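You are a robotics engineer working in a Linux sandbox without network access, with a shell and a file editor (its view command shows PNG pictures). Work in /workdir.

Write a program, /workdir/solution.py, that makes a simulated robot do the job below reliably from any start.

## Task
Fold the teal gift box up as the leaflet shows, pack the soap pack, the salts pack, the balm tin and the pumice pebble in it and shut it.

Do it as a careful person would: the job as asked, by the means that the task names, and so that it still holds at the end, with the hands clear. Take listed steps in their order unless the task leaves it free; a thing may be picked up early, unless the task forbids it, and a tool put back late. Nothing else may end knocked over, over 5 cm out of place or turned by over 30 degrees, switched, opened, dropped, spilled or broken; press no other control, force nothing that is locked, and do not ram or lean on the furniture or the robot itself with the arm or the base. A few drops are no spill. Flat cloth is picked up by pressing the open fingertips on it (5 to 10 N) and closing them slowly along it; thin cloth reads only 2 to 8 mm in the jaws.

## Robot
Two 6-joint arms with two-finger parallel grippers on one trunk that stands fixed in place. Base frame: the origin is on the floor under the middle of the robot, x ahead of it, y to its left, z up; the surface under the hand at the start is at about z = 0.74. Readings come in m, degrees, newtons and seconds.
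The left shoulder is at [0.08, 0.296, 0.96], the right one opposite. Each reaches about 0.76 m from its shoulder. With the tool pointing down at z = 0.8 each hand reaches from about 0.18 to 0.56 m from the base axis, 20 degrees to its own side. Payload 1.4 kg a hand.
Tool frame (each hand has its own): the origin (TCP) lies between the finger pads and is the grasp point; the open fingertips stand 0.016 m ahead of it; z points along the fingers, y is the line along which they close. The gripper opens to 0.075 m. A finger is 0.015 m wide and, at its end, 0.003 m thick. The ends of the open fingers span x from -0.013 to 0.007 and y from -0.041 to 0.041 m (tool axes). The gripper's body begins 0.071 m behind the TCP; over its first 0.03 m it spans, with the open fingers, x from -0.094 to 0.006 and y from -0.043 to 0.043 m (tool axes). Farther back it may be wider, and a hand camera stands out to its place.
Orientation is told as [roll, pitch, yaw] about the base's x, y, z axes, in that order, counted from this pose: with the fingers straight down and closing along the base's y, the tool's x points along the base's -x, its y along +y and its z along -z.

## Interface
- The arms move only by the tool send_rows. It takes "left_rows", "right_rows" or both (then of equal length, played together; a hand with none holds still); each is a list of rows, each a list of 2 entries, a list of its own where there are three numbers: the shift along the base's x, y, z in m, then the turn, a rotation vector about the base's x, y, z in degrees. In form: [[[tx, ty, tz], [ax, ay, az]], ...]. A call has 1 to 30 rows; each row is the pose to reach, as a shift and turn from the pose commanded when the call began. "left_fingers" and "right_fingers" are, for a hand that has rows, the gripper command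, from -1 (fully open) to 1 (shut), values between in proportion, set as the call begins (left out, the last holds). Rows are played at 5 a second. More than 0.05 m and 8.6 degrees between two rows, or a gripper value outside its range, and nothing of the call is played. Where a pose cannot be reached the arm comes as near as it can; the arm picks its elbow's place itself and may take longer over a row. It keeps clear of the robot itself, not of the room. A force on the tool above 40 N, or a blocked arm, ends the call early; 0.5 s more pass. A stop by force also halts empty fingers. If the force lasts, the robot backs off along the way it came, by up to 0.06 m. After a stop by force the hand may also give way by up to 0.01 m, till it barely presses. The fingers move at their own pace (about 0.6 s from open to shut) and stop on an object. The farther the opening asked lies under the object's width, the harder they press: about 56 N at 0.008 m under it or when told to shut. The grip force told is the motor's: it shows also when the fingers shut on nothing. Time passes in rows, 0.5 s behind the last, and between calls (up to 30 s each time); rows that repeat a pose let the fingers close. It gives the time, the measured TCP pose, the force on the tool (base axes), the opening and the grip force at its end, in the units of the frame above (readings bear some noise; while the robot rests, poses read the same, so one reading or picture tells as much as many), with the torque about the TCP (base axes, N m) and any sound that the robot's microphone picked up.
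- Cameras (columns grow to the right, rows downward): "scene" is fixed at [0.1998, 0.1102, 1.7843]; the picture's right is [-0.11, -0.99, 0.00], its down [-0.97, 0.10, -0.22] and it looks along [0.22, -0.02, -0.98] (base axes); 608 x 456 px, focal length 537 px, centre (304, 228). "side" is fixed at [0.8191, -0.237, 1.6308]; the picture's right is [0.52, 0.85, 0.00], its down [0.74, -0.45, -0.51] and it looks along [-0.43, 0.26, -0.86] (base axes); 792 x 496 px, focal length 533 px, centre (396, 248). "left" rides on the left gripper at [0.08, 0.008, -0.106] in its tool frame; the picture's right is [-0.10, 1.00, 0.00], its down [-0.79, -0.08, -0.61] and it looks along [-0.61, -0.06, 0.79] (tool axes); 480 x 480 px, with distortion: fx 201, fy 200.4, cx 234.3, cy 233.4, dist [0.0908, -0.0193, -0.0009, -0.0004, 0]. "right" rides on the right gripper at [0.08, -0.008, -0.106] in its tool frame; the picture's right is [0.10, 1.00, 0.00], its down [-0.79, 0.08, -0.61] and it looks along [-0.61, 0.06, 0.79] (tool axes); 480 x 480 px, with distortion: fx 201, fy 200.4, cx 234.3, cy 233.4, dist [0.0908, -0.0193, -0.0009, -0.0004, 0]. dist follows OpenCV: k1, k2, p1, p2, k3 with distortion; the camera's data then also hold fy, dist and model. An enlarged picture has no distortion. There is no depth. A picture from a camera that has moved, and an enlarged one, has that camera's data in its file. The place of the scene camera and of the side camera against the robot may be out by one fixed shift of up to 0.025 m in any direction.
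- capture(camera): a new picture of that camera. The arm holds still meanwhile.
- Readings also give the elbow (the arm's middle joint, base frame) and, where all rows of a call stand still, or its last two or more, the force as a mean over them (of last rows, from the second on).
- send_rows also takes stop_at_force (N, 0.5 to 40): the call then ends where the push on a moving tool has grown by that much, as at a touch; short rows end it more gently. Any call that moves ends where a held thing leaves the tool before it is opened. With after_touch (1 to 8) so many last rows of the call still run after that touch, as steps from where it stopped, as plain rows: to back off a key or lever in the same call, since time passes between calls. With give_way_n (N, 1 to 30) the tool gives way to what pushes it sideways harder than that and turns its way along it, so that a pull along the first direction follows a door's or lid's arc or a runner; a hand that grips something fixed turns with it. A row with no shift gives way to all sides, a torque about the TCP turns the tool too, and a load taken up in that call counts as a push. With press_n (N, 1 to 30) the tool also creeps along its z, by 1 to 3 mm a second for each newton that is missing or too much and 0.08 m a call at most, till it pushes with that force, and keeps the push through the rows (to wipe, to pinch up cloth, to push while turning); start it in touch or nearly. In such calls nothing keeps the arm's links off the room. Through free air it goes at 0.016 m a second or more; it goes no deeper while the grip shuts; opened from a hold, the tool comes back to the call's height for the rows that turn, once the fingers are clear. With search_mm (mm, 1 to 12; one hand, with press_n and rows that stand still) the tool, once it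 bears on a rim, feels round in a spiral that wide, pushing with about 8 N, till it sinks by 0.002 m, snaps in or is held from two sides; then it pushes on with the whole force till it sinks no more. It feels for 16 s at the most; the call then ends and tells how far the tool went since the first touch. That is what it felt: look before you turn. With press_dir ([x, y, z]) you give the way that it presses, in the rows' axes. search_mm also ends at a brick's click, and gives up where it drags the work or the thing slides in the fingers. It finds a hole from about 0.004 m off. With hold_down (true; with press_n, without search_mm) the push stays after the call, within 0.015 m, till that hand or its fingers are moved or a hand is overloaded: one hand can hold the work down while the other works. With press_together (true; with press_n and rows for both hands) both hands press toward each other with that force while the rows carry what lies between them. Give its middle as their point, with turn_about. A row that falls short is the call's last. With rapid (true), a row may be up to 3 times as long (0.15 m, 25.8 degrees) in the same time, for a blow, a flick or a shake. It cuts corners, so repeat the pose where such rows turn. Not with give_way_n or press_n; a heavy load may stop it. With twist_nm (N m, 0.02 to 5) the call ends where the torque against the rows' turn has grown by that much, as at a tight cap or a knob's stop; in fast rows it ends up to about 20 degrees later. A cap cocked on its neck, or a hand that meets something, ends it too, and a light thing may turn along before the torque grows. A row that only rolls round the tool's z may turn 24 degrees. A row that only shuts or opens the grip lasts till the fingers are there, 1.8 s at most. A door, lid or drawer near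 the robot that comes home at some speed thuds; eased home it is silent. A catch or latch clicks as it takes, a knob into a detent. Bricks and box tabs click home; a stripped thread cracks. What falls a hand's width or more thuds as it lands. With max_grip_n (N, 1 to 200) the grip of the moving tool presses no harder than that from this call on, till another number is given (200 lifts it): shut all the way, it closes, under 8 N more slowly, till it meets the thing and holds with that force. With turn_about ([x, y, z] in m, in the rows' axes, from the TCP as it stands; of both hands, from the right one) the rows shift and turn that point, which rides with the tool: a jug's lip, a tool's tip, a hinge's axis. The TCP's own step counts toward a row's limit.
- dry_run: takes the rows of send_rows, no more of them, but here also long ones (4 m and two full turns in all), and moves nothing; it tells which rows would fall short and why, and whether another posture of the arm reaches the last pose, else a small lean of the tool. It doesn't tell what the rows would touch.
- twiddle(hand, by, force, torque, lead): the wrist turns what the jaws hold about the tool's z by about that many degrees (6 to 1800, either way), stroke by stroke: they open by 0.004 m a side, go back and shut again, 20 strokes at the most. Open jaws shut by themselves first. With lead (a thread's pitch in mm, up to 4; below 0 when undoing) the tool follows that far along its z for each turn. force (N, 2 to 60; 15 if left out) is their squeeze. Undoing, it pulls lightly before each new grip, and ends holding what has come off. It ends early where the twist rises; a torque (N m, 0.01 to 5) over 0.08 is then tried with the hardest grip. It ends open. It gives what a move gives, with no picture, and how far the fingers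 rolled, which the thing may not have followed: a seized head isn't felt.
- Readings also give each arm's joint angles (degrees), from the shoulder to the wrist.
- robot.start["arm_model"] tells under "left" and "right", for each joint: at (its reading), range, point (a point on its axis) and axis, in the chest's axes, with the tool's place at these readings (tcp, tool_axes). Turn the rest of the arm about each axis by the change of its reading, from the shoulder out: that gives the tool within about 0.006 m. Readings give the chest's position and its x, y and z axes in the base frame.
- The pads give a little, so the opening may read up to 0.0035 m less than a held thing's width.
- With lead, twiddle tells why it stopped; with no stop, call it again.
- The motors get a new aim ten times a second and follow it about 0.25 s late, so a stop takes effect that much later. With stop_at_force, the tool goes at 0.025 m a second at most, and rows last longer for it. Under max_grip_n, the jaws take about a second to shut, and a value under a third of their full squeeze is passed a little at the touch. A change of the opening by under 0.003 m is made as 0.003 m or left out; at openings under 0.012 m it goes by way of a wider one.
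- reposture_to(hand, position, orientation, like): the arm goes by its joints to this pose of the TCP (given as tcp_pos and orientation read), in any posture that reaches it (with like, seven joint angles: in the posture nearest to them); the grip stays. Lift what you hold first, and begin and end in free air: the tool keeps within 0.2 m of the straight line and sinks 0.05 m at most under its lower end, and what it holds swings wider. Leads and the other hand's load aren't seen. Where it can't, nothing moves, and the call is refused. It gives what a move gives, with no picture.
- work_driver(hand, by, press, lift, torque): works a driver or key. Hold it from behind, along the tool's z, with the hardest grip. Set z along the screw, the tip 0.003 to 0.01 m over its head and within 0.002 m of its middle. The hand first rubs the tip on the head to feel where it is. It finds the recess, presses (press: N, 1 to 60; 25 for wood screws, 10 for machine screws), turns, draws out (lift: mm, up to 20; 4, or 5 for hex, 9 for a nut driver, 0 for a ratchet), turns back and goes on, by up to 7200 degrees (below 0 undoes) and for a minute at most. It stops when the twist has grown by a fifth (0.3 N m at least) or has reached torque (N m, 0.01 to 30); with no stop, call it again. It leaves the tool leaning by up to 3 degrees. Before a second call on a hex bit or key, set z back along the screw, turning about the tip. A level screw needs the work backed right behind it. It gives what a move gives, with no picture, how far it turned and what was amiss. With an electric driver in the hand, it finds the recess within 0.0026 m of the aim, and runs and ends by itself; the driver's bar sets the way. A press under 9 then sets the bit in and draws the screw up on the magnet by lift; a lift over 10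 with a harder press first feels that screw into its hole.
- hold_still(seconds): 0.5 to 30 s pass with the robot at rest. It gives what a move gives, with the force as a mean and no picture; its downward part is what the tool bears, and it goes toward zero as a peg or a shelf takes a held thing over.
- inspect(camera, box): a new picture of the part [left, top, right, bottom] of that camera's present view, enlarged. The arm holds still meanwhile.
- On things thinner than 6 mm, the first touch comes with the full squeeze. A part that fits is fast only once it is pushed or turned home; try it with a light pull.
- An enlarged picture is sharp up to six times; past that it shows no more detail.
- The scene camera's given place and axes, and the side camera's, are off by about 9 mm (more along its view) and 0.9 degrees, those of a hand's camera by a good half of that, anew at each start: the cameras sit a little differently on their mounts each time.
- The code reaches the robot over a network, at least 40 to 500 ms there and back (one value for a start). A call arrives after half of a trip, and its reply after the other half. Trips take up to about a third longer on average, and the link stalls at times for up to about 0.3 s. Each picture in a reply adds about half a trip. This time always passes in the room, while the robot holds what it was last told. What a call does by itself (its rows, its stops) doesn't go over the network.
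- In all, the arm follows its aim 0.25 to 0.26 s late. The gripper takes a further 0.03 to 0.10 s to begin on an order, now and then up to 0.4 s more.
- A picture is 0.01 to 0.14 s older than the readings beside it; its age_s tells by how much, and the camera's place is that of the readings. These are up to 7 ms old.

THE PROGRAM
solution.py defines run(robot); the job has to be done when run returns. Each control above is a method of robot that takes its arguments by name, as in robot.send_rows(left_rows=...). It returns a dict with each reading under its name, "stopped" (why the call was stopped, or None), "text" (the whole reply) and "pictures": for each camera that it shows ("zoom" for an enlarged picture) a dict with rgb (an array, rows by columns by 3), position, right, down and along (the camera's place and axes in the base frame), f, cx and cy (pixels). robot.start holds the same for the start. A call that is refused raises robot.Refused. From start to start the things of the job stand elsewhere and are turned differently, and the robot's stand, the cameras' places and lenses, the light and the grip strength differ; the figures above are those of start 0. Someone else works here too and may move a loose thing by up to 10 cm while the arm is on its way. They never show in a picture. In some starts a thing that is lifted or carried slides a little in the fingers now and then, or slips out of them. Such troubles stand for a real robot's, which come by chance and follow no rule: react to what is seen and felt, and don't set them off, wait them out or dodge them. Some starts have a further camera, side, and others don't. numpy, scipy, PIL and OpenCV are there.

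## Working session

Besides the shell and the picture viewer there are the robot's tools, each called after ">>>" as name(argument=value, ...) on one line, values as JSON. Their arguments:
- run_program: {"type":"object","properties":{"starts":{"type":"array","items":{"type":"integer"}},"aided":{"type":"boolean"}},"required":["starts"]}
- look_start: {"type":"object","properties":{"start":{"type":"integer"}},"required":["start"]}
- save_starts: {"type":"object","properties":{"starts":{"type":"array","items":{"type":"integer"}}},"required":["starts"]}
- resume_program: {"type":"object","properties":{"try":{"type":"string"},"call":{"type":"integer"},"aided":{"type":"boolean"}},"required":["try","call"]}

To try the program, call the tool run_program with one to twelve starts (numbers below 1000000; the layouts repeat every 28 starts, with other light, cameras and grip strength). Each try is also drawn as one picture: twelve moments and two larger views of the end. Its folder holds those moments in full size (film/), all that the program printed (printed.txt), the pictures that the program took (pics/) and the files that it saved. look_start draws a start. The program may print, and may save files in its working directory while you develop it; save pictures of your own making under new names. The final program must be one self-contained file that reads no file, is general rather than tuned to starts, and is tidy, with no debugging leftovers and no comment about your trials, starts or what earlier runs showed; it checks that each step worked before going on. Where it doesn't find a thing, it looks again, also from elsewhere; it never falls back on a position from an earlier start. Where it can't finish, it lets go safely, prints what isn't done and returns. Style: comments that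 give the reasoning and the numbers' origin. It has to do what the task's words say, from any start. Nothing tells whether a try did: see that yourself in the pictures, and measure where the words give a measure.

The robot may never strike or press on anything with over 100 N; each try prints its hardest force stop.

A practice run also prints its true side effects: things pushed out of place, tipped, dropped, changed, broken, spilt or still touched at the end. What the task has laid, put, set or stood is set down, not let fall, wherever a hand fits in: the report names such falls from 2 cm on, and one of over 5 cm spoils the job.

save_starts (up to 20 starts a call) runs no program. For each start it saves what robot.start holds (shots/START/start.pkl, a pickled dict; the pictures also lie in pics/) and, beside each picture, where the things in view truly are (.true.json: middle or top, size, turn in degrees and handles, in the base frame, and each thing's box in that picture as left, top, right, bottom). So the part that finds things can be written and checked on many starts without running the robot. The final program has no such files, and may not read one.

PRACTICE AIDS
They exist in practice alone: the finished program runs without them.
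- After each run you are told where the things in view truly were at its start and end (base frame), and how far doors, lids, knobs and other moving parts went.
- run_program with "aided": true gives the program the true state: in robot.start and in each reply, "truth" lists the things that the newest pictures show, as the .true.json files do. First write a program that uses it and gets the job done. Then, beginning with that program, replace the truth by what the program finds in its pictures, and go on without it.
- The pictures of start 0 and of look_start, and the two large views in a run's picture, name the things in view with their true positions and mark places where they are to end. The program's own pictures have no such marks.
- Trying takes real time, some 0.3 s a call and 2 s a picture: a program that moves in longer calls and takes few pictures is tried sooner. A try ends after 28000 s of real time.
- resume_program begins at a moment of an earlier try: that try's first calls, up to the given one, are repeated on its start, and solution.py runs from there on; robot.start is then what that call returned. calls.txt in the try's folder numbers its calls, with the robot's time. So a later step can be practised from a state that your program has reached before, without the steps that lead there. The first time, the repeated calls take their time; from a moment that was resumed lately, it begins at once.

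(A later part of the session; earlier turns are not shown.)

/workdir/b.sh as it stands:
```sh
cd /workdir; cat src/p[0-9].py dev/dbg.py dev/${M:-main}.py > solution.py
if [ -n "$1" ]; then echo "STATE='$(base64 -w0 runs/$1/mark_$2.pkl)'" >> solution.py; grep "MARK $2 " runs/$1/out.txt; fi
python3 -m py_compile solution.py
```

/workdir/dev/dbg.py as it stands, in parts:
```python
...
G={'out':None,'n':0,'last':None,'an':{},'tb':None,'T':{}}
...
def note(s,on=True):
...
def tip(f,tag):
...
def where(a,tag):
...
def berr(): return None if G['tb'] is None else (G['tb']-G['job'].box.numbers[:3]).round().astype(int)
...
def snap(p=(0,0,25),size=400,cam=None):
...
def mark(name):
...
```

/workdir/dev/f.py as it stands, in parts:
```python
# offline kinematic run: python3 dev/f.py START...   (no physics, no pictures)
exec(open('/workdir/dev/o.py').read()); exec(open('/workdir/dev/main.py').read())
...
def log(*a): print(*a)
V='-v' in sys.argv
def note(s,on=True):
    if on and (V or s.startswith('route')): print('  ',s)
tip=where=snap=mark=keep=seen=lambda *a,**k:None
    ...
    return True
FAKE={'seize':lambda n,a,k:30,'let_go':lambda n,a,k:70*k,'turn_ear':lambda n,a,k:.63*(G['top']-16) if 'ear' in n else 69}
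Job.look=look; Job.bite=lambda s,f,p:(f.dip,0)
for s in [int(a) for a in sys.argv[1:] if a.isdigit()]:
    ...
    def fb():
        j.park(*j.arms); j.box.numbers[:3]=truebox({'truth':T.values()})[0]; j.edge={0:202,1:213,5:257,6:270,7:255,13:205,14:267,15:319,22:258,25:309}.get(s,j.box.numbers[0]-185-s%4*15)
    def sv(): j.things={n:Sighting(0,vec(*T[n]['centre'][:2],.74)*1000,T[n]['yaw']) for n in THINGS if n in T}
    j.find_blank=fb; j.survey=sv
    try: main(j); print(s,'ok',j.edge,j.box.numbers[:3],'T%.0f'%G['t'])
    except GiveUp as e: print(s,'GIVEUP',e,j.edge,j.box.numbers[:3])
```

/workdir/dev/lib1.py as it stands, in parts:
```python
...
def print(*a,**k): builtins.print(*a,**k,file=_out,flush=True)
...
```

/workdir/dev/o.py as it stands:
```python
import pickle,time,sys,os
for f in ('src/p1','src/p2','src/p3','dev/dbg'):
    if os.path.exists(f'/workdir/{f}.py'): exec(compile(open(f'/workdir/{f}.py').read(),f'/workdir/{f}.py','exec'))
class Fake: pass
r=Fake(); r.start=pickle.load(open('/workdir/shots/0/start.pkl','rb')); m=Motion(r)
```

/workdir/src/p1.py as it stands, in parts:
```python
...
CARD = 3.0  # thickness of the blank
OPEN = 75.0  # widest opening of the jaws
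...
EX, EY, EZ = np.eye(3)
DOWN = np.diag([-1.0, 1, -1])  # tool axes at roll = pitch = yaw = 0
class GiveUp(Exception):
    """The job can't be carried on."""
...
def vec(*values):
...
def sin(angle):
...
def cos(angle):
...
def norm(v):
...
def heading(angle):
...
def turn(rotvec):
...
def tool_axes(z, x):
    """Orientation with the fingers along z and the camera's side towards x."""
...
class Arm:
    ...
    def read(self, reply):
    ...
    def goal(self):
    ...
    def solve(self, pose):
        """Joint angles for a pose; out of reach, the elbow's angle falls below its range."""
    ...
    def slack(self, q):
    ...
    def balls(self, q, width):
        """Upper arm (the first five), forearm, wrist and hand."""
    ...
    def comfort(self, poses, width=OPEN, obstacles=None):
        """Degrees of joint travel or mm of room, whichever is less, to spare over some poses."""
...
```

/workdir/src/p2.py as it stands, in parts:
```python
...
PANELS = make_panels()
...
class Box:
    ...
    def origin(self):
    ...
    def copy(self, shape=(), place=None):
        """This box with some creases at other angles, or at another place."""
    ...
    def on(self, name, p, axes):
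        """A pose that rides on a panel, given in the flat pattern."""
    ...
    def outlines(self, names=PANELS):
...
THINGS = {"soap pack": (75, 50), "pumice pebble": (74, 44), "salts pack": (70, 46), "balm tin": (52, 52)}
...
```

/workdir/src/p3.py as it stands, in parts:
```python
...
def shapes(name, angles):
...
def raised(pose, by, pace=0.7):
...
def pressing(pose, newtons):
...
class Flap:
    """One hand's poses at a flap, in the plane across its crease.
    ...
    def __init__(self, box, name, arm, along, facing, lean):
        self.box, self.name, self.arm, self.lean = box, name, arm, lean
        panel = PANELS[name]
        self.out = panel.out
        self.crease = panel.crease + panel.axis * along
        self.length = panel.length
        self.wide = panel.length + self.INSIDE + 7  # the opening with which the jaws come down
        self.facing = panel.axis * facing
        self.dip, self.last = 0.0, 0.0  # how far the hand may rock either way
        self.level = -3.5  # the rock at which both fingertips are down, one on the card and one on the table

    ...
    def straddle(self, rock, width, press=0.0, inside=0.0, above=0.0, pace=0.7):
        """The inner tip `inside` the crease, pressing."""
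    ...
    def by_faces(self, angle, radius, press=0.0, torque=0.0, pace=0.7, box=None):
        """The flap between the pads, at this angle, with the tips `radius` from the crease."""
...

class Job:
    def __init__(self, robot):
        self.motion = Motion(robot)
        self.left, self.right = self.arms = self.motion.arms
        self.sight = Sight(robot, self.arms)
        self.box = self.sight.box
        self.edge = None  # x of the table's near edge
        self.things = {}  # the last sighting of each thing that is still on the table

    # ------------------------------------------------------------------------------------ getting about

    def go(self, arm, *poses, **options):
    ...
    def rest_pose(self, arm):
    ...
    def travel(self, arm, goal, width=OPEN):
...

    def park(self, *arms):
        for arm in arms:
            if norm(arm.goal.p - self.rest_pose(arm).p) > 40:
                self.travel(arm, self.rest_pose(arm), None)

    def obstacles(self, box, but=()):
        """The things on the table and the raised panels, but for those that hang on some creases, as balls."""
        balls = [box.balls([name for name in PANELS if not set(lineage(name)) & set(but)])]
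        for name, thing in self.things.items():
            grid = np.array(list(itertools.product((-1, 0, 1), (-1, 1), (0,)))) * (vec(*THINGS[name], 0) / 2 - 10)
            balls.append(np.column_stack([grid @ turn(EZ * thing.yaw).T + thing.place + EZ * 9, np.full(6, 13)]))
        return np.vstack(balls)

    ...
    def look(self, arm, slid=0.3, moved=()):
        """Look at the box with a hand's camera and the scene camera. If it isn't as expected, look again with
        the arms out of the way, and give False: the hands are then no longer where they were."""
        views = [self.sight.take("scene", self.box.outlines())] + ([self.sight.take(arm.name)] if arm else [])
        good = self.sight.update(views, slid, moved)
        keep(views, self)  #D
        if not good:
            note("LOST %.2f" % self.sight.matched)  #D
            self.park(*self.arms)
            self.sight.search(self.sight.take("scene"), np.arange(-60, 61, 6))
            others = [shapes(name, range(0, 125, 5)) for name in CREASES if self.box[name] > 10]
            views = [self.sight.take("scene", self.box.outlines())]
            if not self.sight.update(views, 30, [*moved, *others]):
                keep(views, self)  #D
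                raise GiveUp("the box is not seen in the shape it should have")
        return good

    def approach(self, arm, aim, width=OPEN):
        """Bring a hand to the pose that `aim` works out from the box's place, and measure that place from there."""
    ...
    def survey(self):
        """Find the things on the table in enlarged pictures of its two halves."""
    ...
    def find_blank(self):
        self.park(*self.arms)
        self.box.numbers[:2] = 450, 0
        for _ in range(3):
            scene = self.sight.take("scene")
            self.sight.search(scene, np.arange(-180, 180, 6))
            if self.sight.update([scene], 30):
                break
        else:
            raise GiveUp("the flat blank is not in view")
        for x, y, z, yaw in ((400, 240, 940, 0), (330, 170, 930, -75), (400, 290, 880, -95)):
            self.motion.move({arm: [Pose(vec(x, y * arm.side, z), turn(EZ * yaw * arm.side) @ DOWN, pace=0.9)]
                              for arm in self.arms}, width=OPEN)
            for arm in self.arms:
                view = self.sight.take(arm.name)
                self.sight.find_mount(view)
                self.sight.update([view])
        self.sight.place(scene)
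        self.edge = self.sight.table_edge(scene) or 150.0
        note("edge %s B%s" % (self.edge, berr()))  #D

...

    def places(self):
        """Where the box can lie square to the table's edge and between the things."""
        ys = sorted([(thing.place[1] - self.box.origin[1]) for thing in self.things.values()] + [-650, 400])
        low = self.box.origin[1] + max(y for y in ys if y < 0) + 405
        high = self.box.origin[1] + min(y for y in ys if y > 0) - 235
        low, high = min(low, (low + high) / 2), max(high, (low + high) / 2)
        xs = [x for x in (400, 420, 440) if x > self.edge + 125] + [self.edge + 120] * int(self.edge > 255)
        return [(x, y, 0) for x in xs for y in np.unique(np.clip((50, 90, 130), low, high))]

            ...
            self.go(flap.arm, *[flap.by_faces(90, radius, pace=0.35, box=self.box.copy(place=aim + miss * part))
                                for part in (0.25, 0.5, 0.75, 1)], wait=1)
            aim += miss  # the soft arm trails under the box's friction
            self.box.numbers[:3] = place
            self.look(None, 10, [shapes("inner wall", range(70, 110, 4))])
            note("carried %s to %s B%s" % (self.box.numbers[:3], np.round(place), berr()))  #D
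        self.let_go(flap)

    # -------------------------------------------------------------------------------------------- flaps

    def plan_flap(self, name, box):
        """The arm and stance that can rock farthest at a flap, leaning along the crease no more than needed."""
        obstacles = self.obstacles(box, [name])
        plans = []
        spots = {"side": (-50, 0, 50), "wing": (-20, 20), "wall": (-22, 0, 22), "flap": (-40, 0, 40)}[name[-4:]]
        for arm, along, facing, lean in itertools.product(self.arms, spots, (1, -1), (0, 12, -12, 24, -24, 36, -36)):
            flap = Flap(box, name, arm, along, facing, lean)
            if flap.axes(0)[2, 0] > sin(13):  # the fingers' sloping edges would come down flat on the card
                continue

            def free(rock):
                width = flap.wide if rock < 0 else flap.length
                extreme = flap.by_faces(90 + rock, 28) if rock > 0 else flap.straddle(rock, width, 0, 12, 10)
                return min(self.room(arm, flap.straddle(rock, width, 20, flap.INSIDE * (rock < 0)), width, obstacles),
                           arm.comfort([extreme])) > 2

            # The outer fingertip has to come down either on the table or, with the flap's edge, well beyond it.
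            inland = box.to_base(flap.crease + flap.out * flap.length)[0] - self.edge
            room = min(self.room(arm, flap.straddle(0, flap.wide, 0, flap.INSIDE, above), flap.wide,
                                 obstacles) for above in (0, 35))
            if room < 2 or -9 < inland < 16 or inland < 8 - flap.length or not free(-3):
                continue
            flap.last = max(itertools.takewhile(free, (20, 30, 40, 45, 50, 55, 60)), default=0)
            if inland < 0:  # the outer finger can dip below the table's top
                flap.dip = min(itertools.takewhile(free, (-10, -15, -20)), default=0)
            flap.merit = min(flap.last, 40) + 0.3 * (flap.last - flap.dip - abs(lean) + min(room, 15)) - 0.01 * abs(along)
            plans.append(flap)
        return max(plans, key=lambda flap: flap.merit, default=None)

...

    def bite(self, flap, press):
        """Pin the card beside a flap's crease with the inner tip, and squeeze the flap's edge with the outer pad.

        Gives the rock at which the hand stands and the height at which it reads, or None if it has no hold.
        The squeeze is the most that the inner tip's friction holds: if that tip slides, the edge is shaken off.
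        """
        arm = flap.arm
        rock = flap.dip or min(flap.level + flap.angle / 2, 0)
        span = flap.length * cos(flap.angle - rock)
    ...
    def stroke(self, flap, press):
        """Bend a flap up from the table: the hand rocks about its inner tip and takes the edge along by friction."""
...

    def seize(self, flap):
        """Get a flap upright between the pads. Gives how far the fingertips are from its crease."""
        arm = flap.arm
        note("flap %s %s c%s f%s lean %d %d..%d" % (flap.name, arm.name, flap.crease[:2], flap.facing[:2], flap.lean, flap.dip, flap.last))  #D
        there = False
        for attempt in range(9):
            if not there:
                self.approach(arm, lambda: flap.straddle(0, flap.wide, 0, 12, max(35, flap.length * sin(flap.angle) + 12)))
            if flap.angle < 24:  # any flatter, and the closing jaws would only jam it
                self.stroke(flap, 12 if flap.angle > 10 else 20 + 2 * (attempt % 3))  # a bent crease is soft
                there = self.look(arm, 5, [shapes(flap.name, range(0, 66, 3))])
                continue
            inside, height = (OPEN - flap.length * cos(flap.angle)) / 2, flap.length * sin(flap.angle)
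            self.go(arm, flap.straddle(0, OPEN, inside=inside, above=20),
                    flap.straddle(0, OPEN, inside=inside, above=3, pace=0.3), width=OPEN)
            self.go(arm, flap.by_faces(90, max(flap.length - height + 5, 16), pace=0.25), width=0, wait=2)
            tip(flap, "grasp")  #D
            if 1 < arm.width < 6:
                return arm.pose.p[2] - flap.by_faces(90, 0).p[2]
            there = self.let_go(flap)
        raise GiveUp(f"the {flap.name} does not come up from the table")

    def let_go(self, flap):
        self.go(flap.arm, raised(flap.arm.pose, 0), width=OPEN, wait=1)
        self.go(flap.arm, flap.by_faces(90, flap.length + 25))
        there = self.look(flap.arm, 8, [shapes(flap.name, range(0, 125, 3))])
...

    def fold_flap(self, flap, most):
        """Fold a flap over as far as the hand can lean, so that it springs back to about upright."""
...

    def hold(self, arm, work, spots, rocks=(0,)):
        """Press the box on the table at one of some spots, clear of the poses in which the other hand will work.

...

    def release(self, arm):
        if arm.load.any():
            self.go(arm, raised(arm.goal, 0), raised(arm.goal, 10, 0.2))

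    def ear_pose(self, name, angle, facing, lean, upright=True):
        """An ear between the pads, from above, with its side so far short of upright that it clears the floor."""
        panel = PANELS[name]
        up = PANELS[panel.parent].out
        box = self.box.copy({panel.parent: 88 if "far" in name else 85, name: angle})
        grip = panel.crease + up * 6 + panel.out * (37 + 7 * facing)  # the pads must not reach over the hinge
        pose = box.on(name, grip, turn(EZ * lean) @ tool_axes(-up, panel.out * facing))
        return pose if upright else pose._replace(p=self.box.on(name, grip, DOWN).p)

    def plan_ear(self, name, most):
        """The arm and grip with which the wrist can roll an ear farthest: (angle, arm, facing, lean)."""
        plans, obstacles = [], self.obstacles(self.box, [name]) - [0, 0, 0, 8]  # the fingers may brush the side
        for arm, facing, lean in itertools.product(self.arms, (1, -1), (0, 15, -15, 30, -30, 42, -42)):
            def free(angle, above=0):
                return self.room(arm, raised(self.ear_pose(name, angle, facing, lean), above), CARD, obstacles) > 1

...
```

```bash
cd /workdir && python3 - <<'E'
s=open('src/p3.py').read()
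def between(a,b,new):
    global s
    i=s.index(a); k=s.index(b,i) if b else len(s)
    s=s[:i]+new+s[k:]
s=s.replace('''class Job:
    def __init__''','''class Job:
    HOME = vec(405, 50, -6)  # the box's x, y and yaw at which the arms reach all its parts best

    def __init__''')
s=s.replace('''        self.edge = None  # x of the table's near edge
''','''        self.edge, self.back = None, None  # x of the table's near edge, and of the end of the free space
''')
s=s.replace('''        note("edge %s B%s"''','''        self.back = self.box.origin[0] + 215  # the leaflet stands behind the blank, just clear of its corners
        note("edge %s B%s"''')
between("    def places(self):","    # -------------------------------------------------------------------------------------------- flaps",'''    def way_to(self, place):
        return [self.box.copy(place=each) for each in np.linspace(self.box.numbers[:3], place, 4)]

    def places(self):
        """Places to work at, the best first: near home, and reached without shoving a thing."""
        def cost(place):
            shove = 0
            for box in self.way_to(place)[1:]:
                hull = cv2.convexHull(box.outlines()[:, :2].astype(np.float32))
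                for name, thing in self.things.items():
                    shove = max(shove, cv2.pointPolygonTest(hull, thing.place[:2].tolist(), True) + THINGS[name][0] / 2)
            return norm((place - self.HOME) * (1, 0.4, 1.5)) + 2 * shove + 50 * max(hull[..., 0].max() - self.back, 0)

        grid = itertools.product(range(378, 480, 14), range(-20, 160, 35), (-20, -13, -6, 0, 7))
        return sorted((place for place in grid if place[0] > self.edge + 65), key=cost)

    def suit(self, plan, good, what):
        """Get a plan whose merit is good, carrying the box to where there is one. `plan` gives (merit, plan)."""
        def merit(place):  # the box won't end exactly there
            return min(plan(self.box.copy(place=place + vec(*error)))[0] for error in ((4, 5, -1), (-4, -5, 1)))

        for lowest in (good, good - 4, good - 10):
            worth, best = plan(self.box)
            if worth >= lowest:
                return best
            merits = {}
            for place in self.places()[:100]:
                merits[place] = merit(place)
                if merits[place] >= good:
                    break
            self.carry(max(merits, key=merits.get))
        raise GiveUp(f"no arm can work at the {what}")

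    def carry(self, place):
        """Slide the box by its lid flap, which lies within the right arm's reach wherever the blank is."""
        flap = self.plan_flap("lid flap", self.box, self.way_to(place))[1]
        if flap is None:
            raise GiveUp("the box is out of reach")
        self.park(self.motion.other(flap.arm))
        radius = self.seize(flap)
        aim = self.box.numbers[:3].copy()
        for _ in range(3):
            miss = place - self.box.numbers[:3]
            if (np.abs(miss) < (4, 10, 2)).all():
                break
            self.go(flap.arm, *[flap.by_faces(90, radius, pace=0.35, box=self.box.copy(place=aim + miss * part))
                                for part in (0.25, 0.5, 0.75, 1)], wait=1)
            aim += miss  # the soft arm trails under the box's friction
            self.box.numbers[:3] = place
            there = self.look(None, 10, [shapes("lid flap", range(70, 110, 4))])
            note("carried %s to %s B%s" % (self.box.numbers[:3], np.round(place), berr()))  #D
            if not there:
                return
        self.let_go(flap)

''')
s=s.replace('''    def plan_flap(self, name, box):
        """The arm and stance that can rock farthest at a flap, leaning along the crease no more than needed."""''','''    def plan_flap(self, name, box, way=()):
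        """The arm and stance that can rock farthest at a flap, leaning along the crease no more than needed.

        The hand must also be able to hold the flap with the box at each place along a way.
        """''')
s=s.replace('''            flap.last = max(itertools.takewhile(free, (20''','''            if way and arm.comfort([flap.by_faces(90, radius, box=each) for each in way for radius in (20, 65)]) < 3:
                continue
            flap.last = max(itertools.takewhile(free, (20''')
between("            flap.merit = min(","    def bite(",'''            extras = flap.last - flap.dip - abs(lean) + min(room, 15)
            plans.append((min(flap.last, 40) + 0.3 * extras - 0.01 * abs(along), flap))
        return max(plans, key=lambda plan: plan[0], default=(0, None))

    def stance(self, name):
        return self.suit(lambda box: self.plan_flap(name, box), 51, name)

''')
s=s.replace('''            note("LOST %.2f" % self.sight.matched)  #D
            self.park(*self.arms)''','''            note("LOST %.2f" % self.sight.matched)  #D
            self.stand_clear()''')
between("    def park(self","    def obstacles(",'''    def release(self, arm):
        """Stop pressing and let go of the card, in that order: a hand that opened under load would hit the table."""
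        if arm.load.any():
            self.go(arm, raised(arm.goal, 0), raised(arm.goal, 3, 0.1))
        if 1 < arm.width < 14:
            self.go(arm, raised(arm.pose, 0), width=30, wait=1)

    def park(self, *arms):
        for arm in arms:
            if norm(arm.goal.p - self.rest_pose(arm).p) > 40:
                self.release(arm)
                self.travel(arm, self.rest_pose(arm), None)

    def stand_clear(self):
        for arm in self.arms:
            self.release(arm)
        self.park(*sorted(self.arms, key=lambda arm: -arm.pose.p[2]))

''')
s=s.replace("        self.park(*self.arms)\n","        self.stand_clear()\n")
between("    def seize(self","    def let_go(",'''    def hover(self, flap):
        self.approach(flap.arm, lambda: flap.straddle(0, flap.wide, 0, 12, max(35, flap.length * sin(flap.angle) + 12)))

    def pry(self, flap):
        """Stroke a flap till it stands steeply enough for the jaws, which would only jam a flatter one."""
        note("flap %s %s c%s f%s lean %d %d..%d" % (flap.name, flap.arm.name, flap.crease[:2], flap.facing[:2], flap.lean, flap.dip, flap.last))  #D
        self.hover(flap)
        for attempt in range(8):
            if flap.angle >= flap.steep:
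                return
            soft = flap.angle > 10  # a crease that has given once
            self.stroke(flap, 12 if soft else (15 if flap.dip else 20) + 2 * (attempt % 3))
            if not self.look(flap.arm, 5, [shapes(flap.name, range(0, 72, 3))]):
                self.hover(flap)
        raise GiveUp(f"the {flap.name} does not come up from the table")

    def seize(self, flap):
        """Get a flap upright between the pads. Gives how far the fingertips are from its crease."""
        arm = flap.arm
        for _ in range(3):
            self.pry(flap)
            inside, height = (OPEN - flap.length * cos(flap.angle)) / 2, flap.length * sin(flap.angle)
            self.go(arm, flap.straddle(0, OPEN, inside=inside, above=20),
                    flap.straddle(0, OPEN, inside=inside, above=3, pace=0.3), width=OPEN)
            self.go(arm, flap.by_faces(90, max(flap.length - height - 2, 16), pace=0.25), width=0, wait=2)
            tip(flap, "grasp")  #D
            if 1 < arm.width < 6:
                return arm.pose.p[2] - flap.by_faces(90, 0).p[2]
            flap.steep = min(flap.angle + 4, 34)
            self.let_go(flap)
        raise GiveUp(f"the {flap.name} slips out of the jaws")

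''')
s=s.replace('''        self.level = -3.5''','''        self.steep = 24.0  # from this angle on, the closing jaws turn the flap upright
        self.level = -3.5''')
between("    def hold(self",None,'''    def plan_hold(self, arm, box, work, spots, rocks):
        """Where to press on the box, clear of the poses in which the other hand will work: (room, spot, axes)."""
        other = self.motion.other(arm)
        others = np.vstack([other.balls(other.solve(pose), 40) for pose in work])
        others, obstacles, plans = others[others[:, 3] > 10], self.obstacles(box), []
        for spot, yaw, lean, rock in itertools.product(spots, range(0, 360, 30), (0, -12, 15, 28), rocks):
            axes = turn(EX * rock) @ turn(heading(yaw + 90) * lean) @ tool_axes(-EZ, heading(yaw))
            pose = box.pose(vec(*spot, CARD + 1), axes)
            room = min(self.room(arm, pressing(pose, 12), 0, obstacles, others), 25)
            if room > 0:
                room = min(room, arm.comfort([raised(pose, 60)]))
            plans.append((room - 0.05 * abs(lean), vec(*spot, CARD + 1), axes))
        return max(plans, key=lambda plan: plan[0])

    def hold(self, arm, work, spots, rocks=(0,)):
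        """Pin the box to the table with a hand's closed fingertips."""
        room, spot, axes = self.plan_hold(arm, self.box, work, spots, rocks)
        note("hold %s %s z%s x%s %.0f" % (arm.name, spot[:2], axes[:, 2], axes[:, 0], room), room < 5 or VERBOSE)  #D
        self.park(self.motion.other(arm))
        self.approach(arm, lambda: raised(self.box.pose(spot, axes), 50), 0)
        pose = self.box.pose(spot, axes)
        self.go(arm, raised(pose, 10), raised(pose, 0, 0.15), pressing(pose, 12))

    def ear_pose(self, box, name, angle, facing, lean, upright=True):
        """An ear between the pads, from above, with its side so far short of upright that it clears the floor."""
        panel = PANELS[name]
        up = PANELS[panel.parent].out
        held = box.copy({panel.parent: 88 if "far" in name else 85, name: angle})
        grip = panel.crease + up * 6 + panel.out * (37 + 7 * facing)  # the pads must not reach over the hinge
        pose = held.on(name, grip, turn(EZ * lean) @ tool_axes(-up, panel.out * facing))
        return pose if upright else pose._replace(p=box.on(name, grip, DOWN).p)

    def plan_ear(self, name, box, most):
        """The arm and grip with which the wrist can roll an ear farthest."""
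        plans, obstacles = [], self.obstacles(box, [name]) - [0, 0, 0, 8]  # the fingers may brush the side
        nearer = self.left if "front" in name else self.right
        for arm, facing, lean in itertools.product(self.arms, (1, -1), (0, 15, -15, 30, -30)):
            def free(angle, above=0):
                pose = self.ear_pose(box, name, angle, facing, lean, not above)
                return self.room(arm, raised(pose, above), CARD, obstacles) > 1

            top = max(itertools.takewhile(free, np.linspace(box[name], most, 16) if free(box[name], 35) else []), default=0)
            plans.append((top + 3 * (arm is nearer) - abs(lean) / 3, (top, arm, facing, lean)))
        return max(plans, key=lambda plan: plan[0])

    def turn_ear(self, name, most):
        """Fold an ear in and over to the given angle, from which it springs back to a little over half of it."""
        reached, side = 0, PANELS[name].parent
        for _ in range(5):
            top, arm, *grip = self.suit(lambda box: self.plan_ear(name, box, most), min(reached + 90, most - 9), name)
            helper, first = self.motion.other(arm), self.box[name]
            note("ear %s %s %s top %.0f" % (name, arm.name, grip, top))  #D
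            G["top"] = top  #D

            def poses(*ends):
                return [self.ear_pose(self.box, name, angle, *grip) for angle in np.linspace(*ends, 2 + int(np.ptp(ends) / 11))]

            def over(height, pace=0.7):
                return raised(self.ear_pose(self.box, name, self.box[name], *grip, False), height, pace)

            stiff = first < 15  # till its crease has given, the ear would turn the whole box along
            if stiff:
                spots = itertools.product((-60, 0, 60), (115, 170) if helper is self.left else (-220, -275))
                self.hold(helper, poses(first, 40)[::2], spots)
            else:
                self.park(helper)
            self.approach(arm, lambda: over(35), 44)
            self.go(arm, over(25), over(0, 0.25))
            self.go(arm, poses(self.box[name], top)[0], width=0, wait=3)
            where(arm, "grip")  #D
            if stiff and 1 < arm.width < 4:
                first = 40
                self.go(arm, *poses(self.box[name], first))
                self.park(helper)
            if 1 < arm.width < 4:
                self.go(arm, *poses(first, top), wait=2)
                where(arm, "over")  #D
                self.go(arm, *poses(top, 0.6 * top + 5))
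            self.go(arm, raised(arm.pose, 0), width=30, wait=1)
            self.go(arm, raised(arm.goal, 45))
            self.look(arm, 8, [shapes(name, range(0, 125, 4)), shapes(side, range(55, 92, 3))])
            note("ear B%s" % berr())  #D
            if self.box[name] > 0.55 * top - 12:
                reached = top
            if reached > most - 14:
                return
        raise GiveUp(f"the {name} does not stay folded in")

    # -------------------------------------------------------------------------------------------- front

    def roll_front(self):
        arm = self.left
        self.park(self.right)
        self.pry(self.stance("inner wall"))
        flap = Flap(self.box, "inner wall", arm, -15, -1, 0)
        spots, rocks = list(itertools.product((-20, 0, 20), (-20, 0, 15))), (25, 35, 45)

        def lifted(angle, radius, box=self.box):
            return flap.by_faces(90 - 0.8 * angle, radius, box=box.copy({"front wall": angle}), pace=0.4)

        def finger(y, z, width, pace=0.3, box=self.box):
            return box.pose(vec(-5, y + width / 2, z), flap.axes(0), pace=pace)

        def plan(box):
            work = [lifted(0, 25, box), lifted(88, 25, box), finger(60, 40, 40, box=box)]
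            return min(arm.comfort(work), self.plan_hold(self.right, box, work, spots, rocks)[0]), work

        self.hold(self.right, self.suit(plan, 4, "front wall"), spots, rocks)
        radius = self.seize(flap)
        self.go(arm, *[lifted(angle, radius)._replace(load=vec(0, 0, 4 * (angle < 20), 0, 0, 0)) for angle in np.linspace(0, 88, 9)], wait=2)
        where(arm, "front up"); snap((0, 70, 30), 300)  #D
        self.go(arm, *[lifted(angle, radius) for angle in (70, 55)], flap.by_faces(45, radius, box=self.box.copy({"front wall": 45})))
        self.go(arm, raised(arm.pose, 0), width=42, wait=1)
        self.go(arm, finger(110, 105, 42, 0.7), finger(155, 105, 42, 0.7))
        self.look(arm, 3, [[{"front wall": a, "inner wall": b} for a in range(0, 70, 6) for b in range(24, 80, 8)]])
        where(arm, "rest"); snap((0, 70, 30), 300)  #D
        self.go(arm, finger(155, 70, 42, 0.7), finger(128, 72, 42), finger(92, 77, 42), finger(64, 66, 42), finger(62, 48, 42))
        where(arm, "swept"); snap((0, 70, 30), 300)  #D
        self.go(arm, finger(64, 36, 30), width=30, wait=1)
        where(arm, "r1")  #D
        self.go(arm, finger(75, 26, 18), width=18, wait=1)
        where(arm, "r2"); snap((0, 70, 30), 300)  #D
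        self.go(arm, finger(83, 22, 10), width=0, wait=2)
        where(arm, "r3")  #D
        self.go(arm, pressing(finger(83, 20, 10), 15), wait=2)
        where(arm, "r4"); snap((0, 70, 30), 300)  #D
        self.go(arm, raised(arm.pose, 0))
        self.go(arm, raised(arm.goal, 0), width=40, wait=1)
        self.go(arm, raised(arm.goal, 70))
        where(arm, "r5"); snap((0, 70, 30), 300)  #D
''')
open('src/p3.py','w').write(s)
d=open('dev/dbg.py').read()
d="VERBOSE=False\n"+d
open('dev/dbg.py','w').write(d)
f=open('dev/f.py').read()
f=f.replace("V='-v' in sys.argv","VERBOSE=V='-v' in sys.argv").replace("s.startswith('route')","s.startswith(('route','hold'))").replace("FAKE={'seize'","FAKE={'pry'").replace("'T%.0f'%G['t'])","'T%.0f'%G['t'],G.pop('cs',''))")
f=f.replace("Job.look=look;","_c=Job.carry\ndef carry(s,p): G['cs']=G.get('cs','')+' %s%s'%(sys._getframe(1).f_locals.get('what'),tuple(p)); _c(s,p)\nJob.carry=carry; Job.look=look;")
open('dev/f.py','w').write(f)
E
cat > dev/main.py <<'E'
def main(j):
    steps=dict(a=lambda:(j.find_blank(),j.survey()),b=lambda:j.fold_flap(j.stance('far side'),133),c=lambda:j.fold_flap(j.stance('near side'),133),
      d=lambda:[j.turn_ear(e+' front ear',146) for e in('far','near')],e=lambda:[j.turn_ear(e+' back ear',157) for e in('far','near')],f=j.roll_front)
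    for k,f in steps.items():
        if getattr(j,'done','')<k: f(); j.done=k; mark(k)
E
cat > ff.sh <<'E'
cd /workdir; export OPENBLAS_NUM_THREADS=1; (python3 dev/f.py $(seq 0 ${1:-1} 13) > /tmp/f1 2>&1 & python3 dev/f.py $(seq 14 ${1:-1} 27) > /tmp/f2 2>&1; wait); cat /tmp/f1 /tmp/f2 | tr -s ' ' | tr -d "'" | cut -c1-170 > /tmp/f; grep -E '^[0-9]+ ' /tmp/f; grep -vE '^[0-9]+ ' /tmp/f | sed 's/slack.*//' | sort | uniq -c | sort -rn | head -20
E
time ./ff.sh 2
```

```text
      2 TypeError: unsupported operand type(s) for -: float and NoneType
      2 Traceback (most recent call last):
      2  ~~~~~~~~~~~~~~~~~~~^~~~~~~~~~~
      2  ~~~~~~~~~~~^^
      2  ~~~~^^^
      2  try: main(j); print(s,ok,j.edge,j.box.numbers[:3],T%.0f%G[t],G.pop(cs,))
      2  return sorted((place for place in grid if place[0] > self.edge + 65), key=cost)
      2  return norm((place - self.HOME) * (1, 0.4, 1.5)) + 2 * shove + 50 * max(hull[..., 0].max() - self.back, 0)
      2  for place in self.places()[:100]:
      2  File "<string>", line 5, in main
      2  File "/workdir/src/p3.py", line 252, in suit
      2  File "/workdir/src/p3.py", line 240, in places
      2  File "/workdir/src/p3.py", line 237, in cost
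      2  File "/workdir/dev/f.py", line 37, in <module>
      1  ~~~~~~~~~^^^^^^^^^^^^^^^^^^^^^^^^^^^^^^^^^^^^^^^^^^^^^^^^^^^^^^^^^^^^^^^^^^^^^^^^^^^^^^^
      1  ~~~~~~~~~^^^^^^^^^^^^^^^^^^^^^^^^^^^^^^^^^^^^^^^^^^^^^^^^^
      1  top, arm, *grip = self.suit(lambda box: self.plan_ear(name, box, most), min(reached + 90, most - 9), name)
      1  return self.suit(lambda box: self.plan_flap(name, box), 51, name)
      1  File "<string>", line 3, in <lambda>
      1  File "<string>", line 2, in <lambda>
real	0m1.912s
user	0m2.182s
sys	0m0.199s
```

```bash
cd /workdir && sed -i 's/; j.edge={/; j.back=j.box.numbers[0]+215; j.edge={/' dev/f.py && time ./ff.sh 2
```

```text
0 ok 202 [406. 85. -6.] T300 near front ear(406, 85, -6)
2 ok 165.0 [406. 15. -6.] T269 near back ear(406, 15, -6)
4 GIVEUP no arm can work at the near side 256.0 [406. 50. -13.]
6 ok 270 [406. 85. -6.] T308 far side(406, 50, -6) near side(406, 50, -13) near side(406, 50, -13) near side(406, 50, -13) far side(406, 85, -6)
8 ok 285.0 [406. 50. -6.] T282 near side(406, 50, -6)
10 ok 264.0 [406. 15. -6.] T269 far front ear(406, 15, -6)
12 ok 305.0 [406. 15. -6.] T306 far side(406, 50, -6) near side(406, 50, -13) inner wall(406, 15, -6)
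14 ok 267 [406. -20. -6.] T270 far side(406, -20, -6)
16 ok 242.0 [406. 85. -13.] T295 far back ear(406, 85, -13)
18 ok 267.0 [406. 50. -6.] T277 far side(406, 50, -6)
20 ok 299.0 [406. 15. -6.] T287 far front ear(406, 50, -6) inner wall(406, 15, -6)
22 ok 258 [406. 50. -6.] T283 far back ear(406, 50, -6)
24 ok 309.0 [406. 50. -13.] T319 far side(406, 50, -6) near side(420, 50, -6) far back ear(406, 50, -13)
26 ok 266.0 [406. 50. -6.] T277 far side(406, 50, -6)
      1  !! [roll_front:530] 
real	0m43.252s
user	1m21.986s
sys	0m0.234s
```

```bash
cd /workdir && python3 - <<'E'
s=open('src/p3.py').read()
s=s.replace("return min(plan(self.box.copy(place=place + vec(*error)))[0] for error in ((4, 5, -1), (-4, -5, 1)))","return min(plan(self.box.copy(place=place + vec(4, 5, -1) * error))[0] for error in (-1, 0, 1))")
open('src/p3.py','w').write(s)
E
cat > dev/g3.py <<'E'
exec(open('/workdir/dev/o.py').read())
j=G['job']=Job(r); j.edge=100; b=j.box
for place in((406,15,-6),(406,85,-6),(434,50,-6)):
  b.numbers[:3]=place
  for facing,along,lean in((1,0,0),(1,40,12),(1,-40,12),(1,0,24),(-1,0,0)):
    f=Flap(b,'lid flap',j.right,along,facing,lean); o=[]
    for th in(0,20,40,60,75,88):
        ok=[k for k in range(-30,61,5) if 90+k-th>=-3 and j.right.comfort([f.by_faces(90+k-th,20,box=b.copy({'back wall':th}))])>0]
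        o.append('%d:%s'%(th,'%d..%d'%(ok[0],ok[-1]) if ok else '-'))
    print(place,facing,f.crease[0],lean,*o)
E
python3 dev/g3.py
```

```text
(406, 15, -6) 1 0.0 0 0:-30..60 20:-30..55 40:-30..35 60:-30..10 75:-15..-5 88:-
(406, 15, -6) 1 -40.0 12 0:-30..60 20:-30..60 40:-30..50 60:-30..30 75:-15..15 88:-5..10
(406, 15, -6) 1 40.0 12 0:-30..60 20:-30..60 40:-30..50 60:-30..25 75:-15..10 88:-5..0
(406, 15, -6) 1 0.0 24 0:-30..60 20:-30..60 40:-30..60 60:-30..45 75:-15..30 88:-5..20
(406, 15, -6) -1 0.0 0 0:- 20:- 40:- 60:- 75:- 88:-
(406, 85, -6) 1 0.0 0 0:-30..50 20:-30..40 40:-30..25 60:-30..5 75:-15..-10 88:-
(406, 85, -6) 1 -40.0 12 0:-30..60 20:-30..55 40:-30..40 60:-30..20 75:-15..10 88:-5..0
(406, 85, -6) 1 40.0 12 0:-30..60 20:-30..50 40:-30..35 60:-30..15 75:-15..0 88:-
(406, 85, -6) 1 0.0 24 0:-30..60 20:-30..60 40:-30..50 60:-30..30 75:-15..15 88:-5..5
(406, 85, -6) -1 0.0 0 0:60..60 20:- 40:- 60:- 75:- 88:-
(434, 50, -6) 1 0.0 0 0:-30..55 20:-30..45 40:-30..25 60:-30..0 75:-15..-10 88:-
(434, 50, -6) 1 -40.0 12 0:-30..60 20:-30..60 40:-30..45 60:-30..20 75:-15..10 88:-5..0
(434, 50, -6) 1 40.0 12 0:-30..60 20:-30..55 40:-30..35 60:-30..15 75:-15..0 88:-
(434, 50, -6) 1 0.0 24 0:-30..60 20:-30..60 40:-30..55 60:-30..35 75:-15..20 88:-5..10
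(434, 50, -6) -1 0.0 0 0:- 20:- 40:- 60:- 75:- 88:-
```

```bash
cd /workdir && grep -c "def raise_back" src/p3.py; cat >> src/p3.py <<'E'

    # ---------------------------------------------------------------------------------------------- lid

    def lift_lid(self, top, rock):
        """Swing back wall and lid up as one by the lid flap, while the left hand pins the box. Gives the way up."""
        def way(box, radius):
            return [flap.by_faces(90 + (rock - top) * part, radius, box=box.copy({"back wall": top * part, "lid": 0}))
                    for part in np.linspace(0, 1, 12)]

        def plan(box):
            work = way(box, 22)[::-5]
            return min(self.right.comfort(work), self.plan_hold(self.left, box, work, spots, rocks)[0]), work

        if self.box["lid flap"] < 24:
            self.park(self.left)
            self.pry(self.stance("lid flap"))
        flap = Flap(self.box, "lid flap", self.right, 30, 1, 24)  # only a leaning wrist gets that high
        spots, rocks = list(itertools.product((-30, 0, 30), (-20, 0))), (0, -15, -30)
        self.hold(self.left, self.suit(plan, 2, "lid"), spots, rocks)
        poses = way(self.box, self.seize(flap))
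        self.go(self.right, *poses, wait=2)
        where(self.right, "lifted"); snap((0, -100, 80), 500)  #D
        return flap, poses

    def raise_back(self):
        """Fold the back wall up. It can't stay up before the lid is shut, so the lid is laid down again."""
        flap, poses = self.lift_lid(88, 0)
        self.go(self.right, *poses[::-1], pressing(poses[0], 3), wait=2)
        self.let_go(flap)

    def flatten(self, flap, most):
        """Close the jaws over a standing flap, about an inner tip that pins the card beyond the flap's reach."""
        arm, inside, rock = flap.arm, flap.length + 6, 25
        width = inside * sin(180 - most) / sin(180 - most + rock)
        start = flap.straddle(5, OPEN, 12, inside)
        self.go(arm, raised(start, 50), raised(start, 10), raised(start, 0, 0.15), start,
                flap.straddle(rock, OPEN, 12, inside), width=OPEN)
        tip(flap, "set")  #D
        self.go(arm, flap.straddle(rock, width, 12, inside, pace=0.2), width=width, squeeze=20, wait=3)
        tip(flap, "flat"); snap(flap.crease, 200)  #D
        self.go(arm, pressing(arm.goal, 3))
        self.go(arm, raised(arm.goal, 0), raised(arm.goal, 60, 0.4))
        self.look(arm, 5, [shapes(flap.name, range(50, 130, 3))])
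        note("flattened B%s" % berr())  #D
E
cat > dev/m4.py <<'E'
def main(j):
    j.find_blank(); j.survey(); j.done='a'; mark('a')
    if abs(j.box.numbers[0]-427)<14 and j.box.numbers[2]<0:
        j.raise_back(); j.release(j.left); j.go(j.left,raised(j.left.goal,40),wait=10); note('lowered %s'%{k:round(v,1) for k,v in G['an'].items() if k in('back wall','lid')}); mark('x')
        for n,m in(('far wing',166),('near wing',166),('lid flap',173)):
            f=j.stance(n); j.fold_flap(f,130); j.flatten(f,m)
        mark('y')
        f,p=j.lift_lid(60,25); j.go(j.right,*p[:3:-1]); j.go(j.right,raised(j.right.pose,0),width=60,wait=2); j.go(j.right,raised(j.right.goal,60),wait=10); where(j.right,'end'); snap((0,-100,80),500)
        return
    main0(j)
E
sed 's/def main(j)/def main0(j)/' dev/main.py >> dev/m4.py; M=m4 ./b.sh
```

```text
0
```

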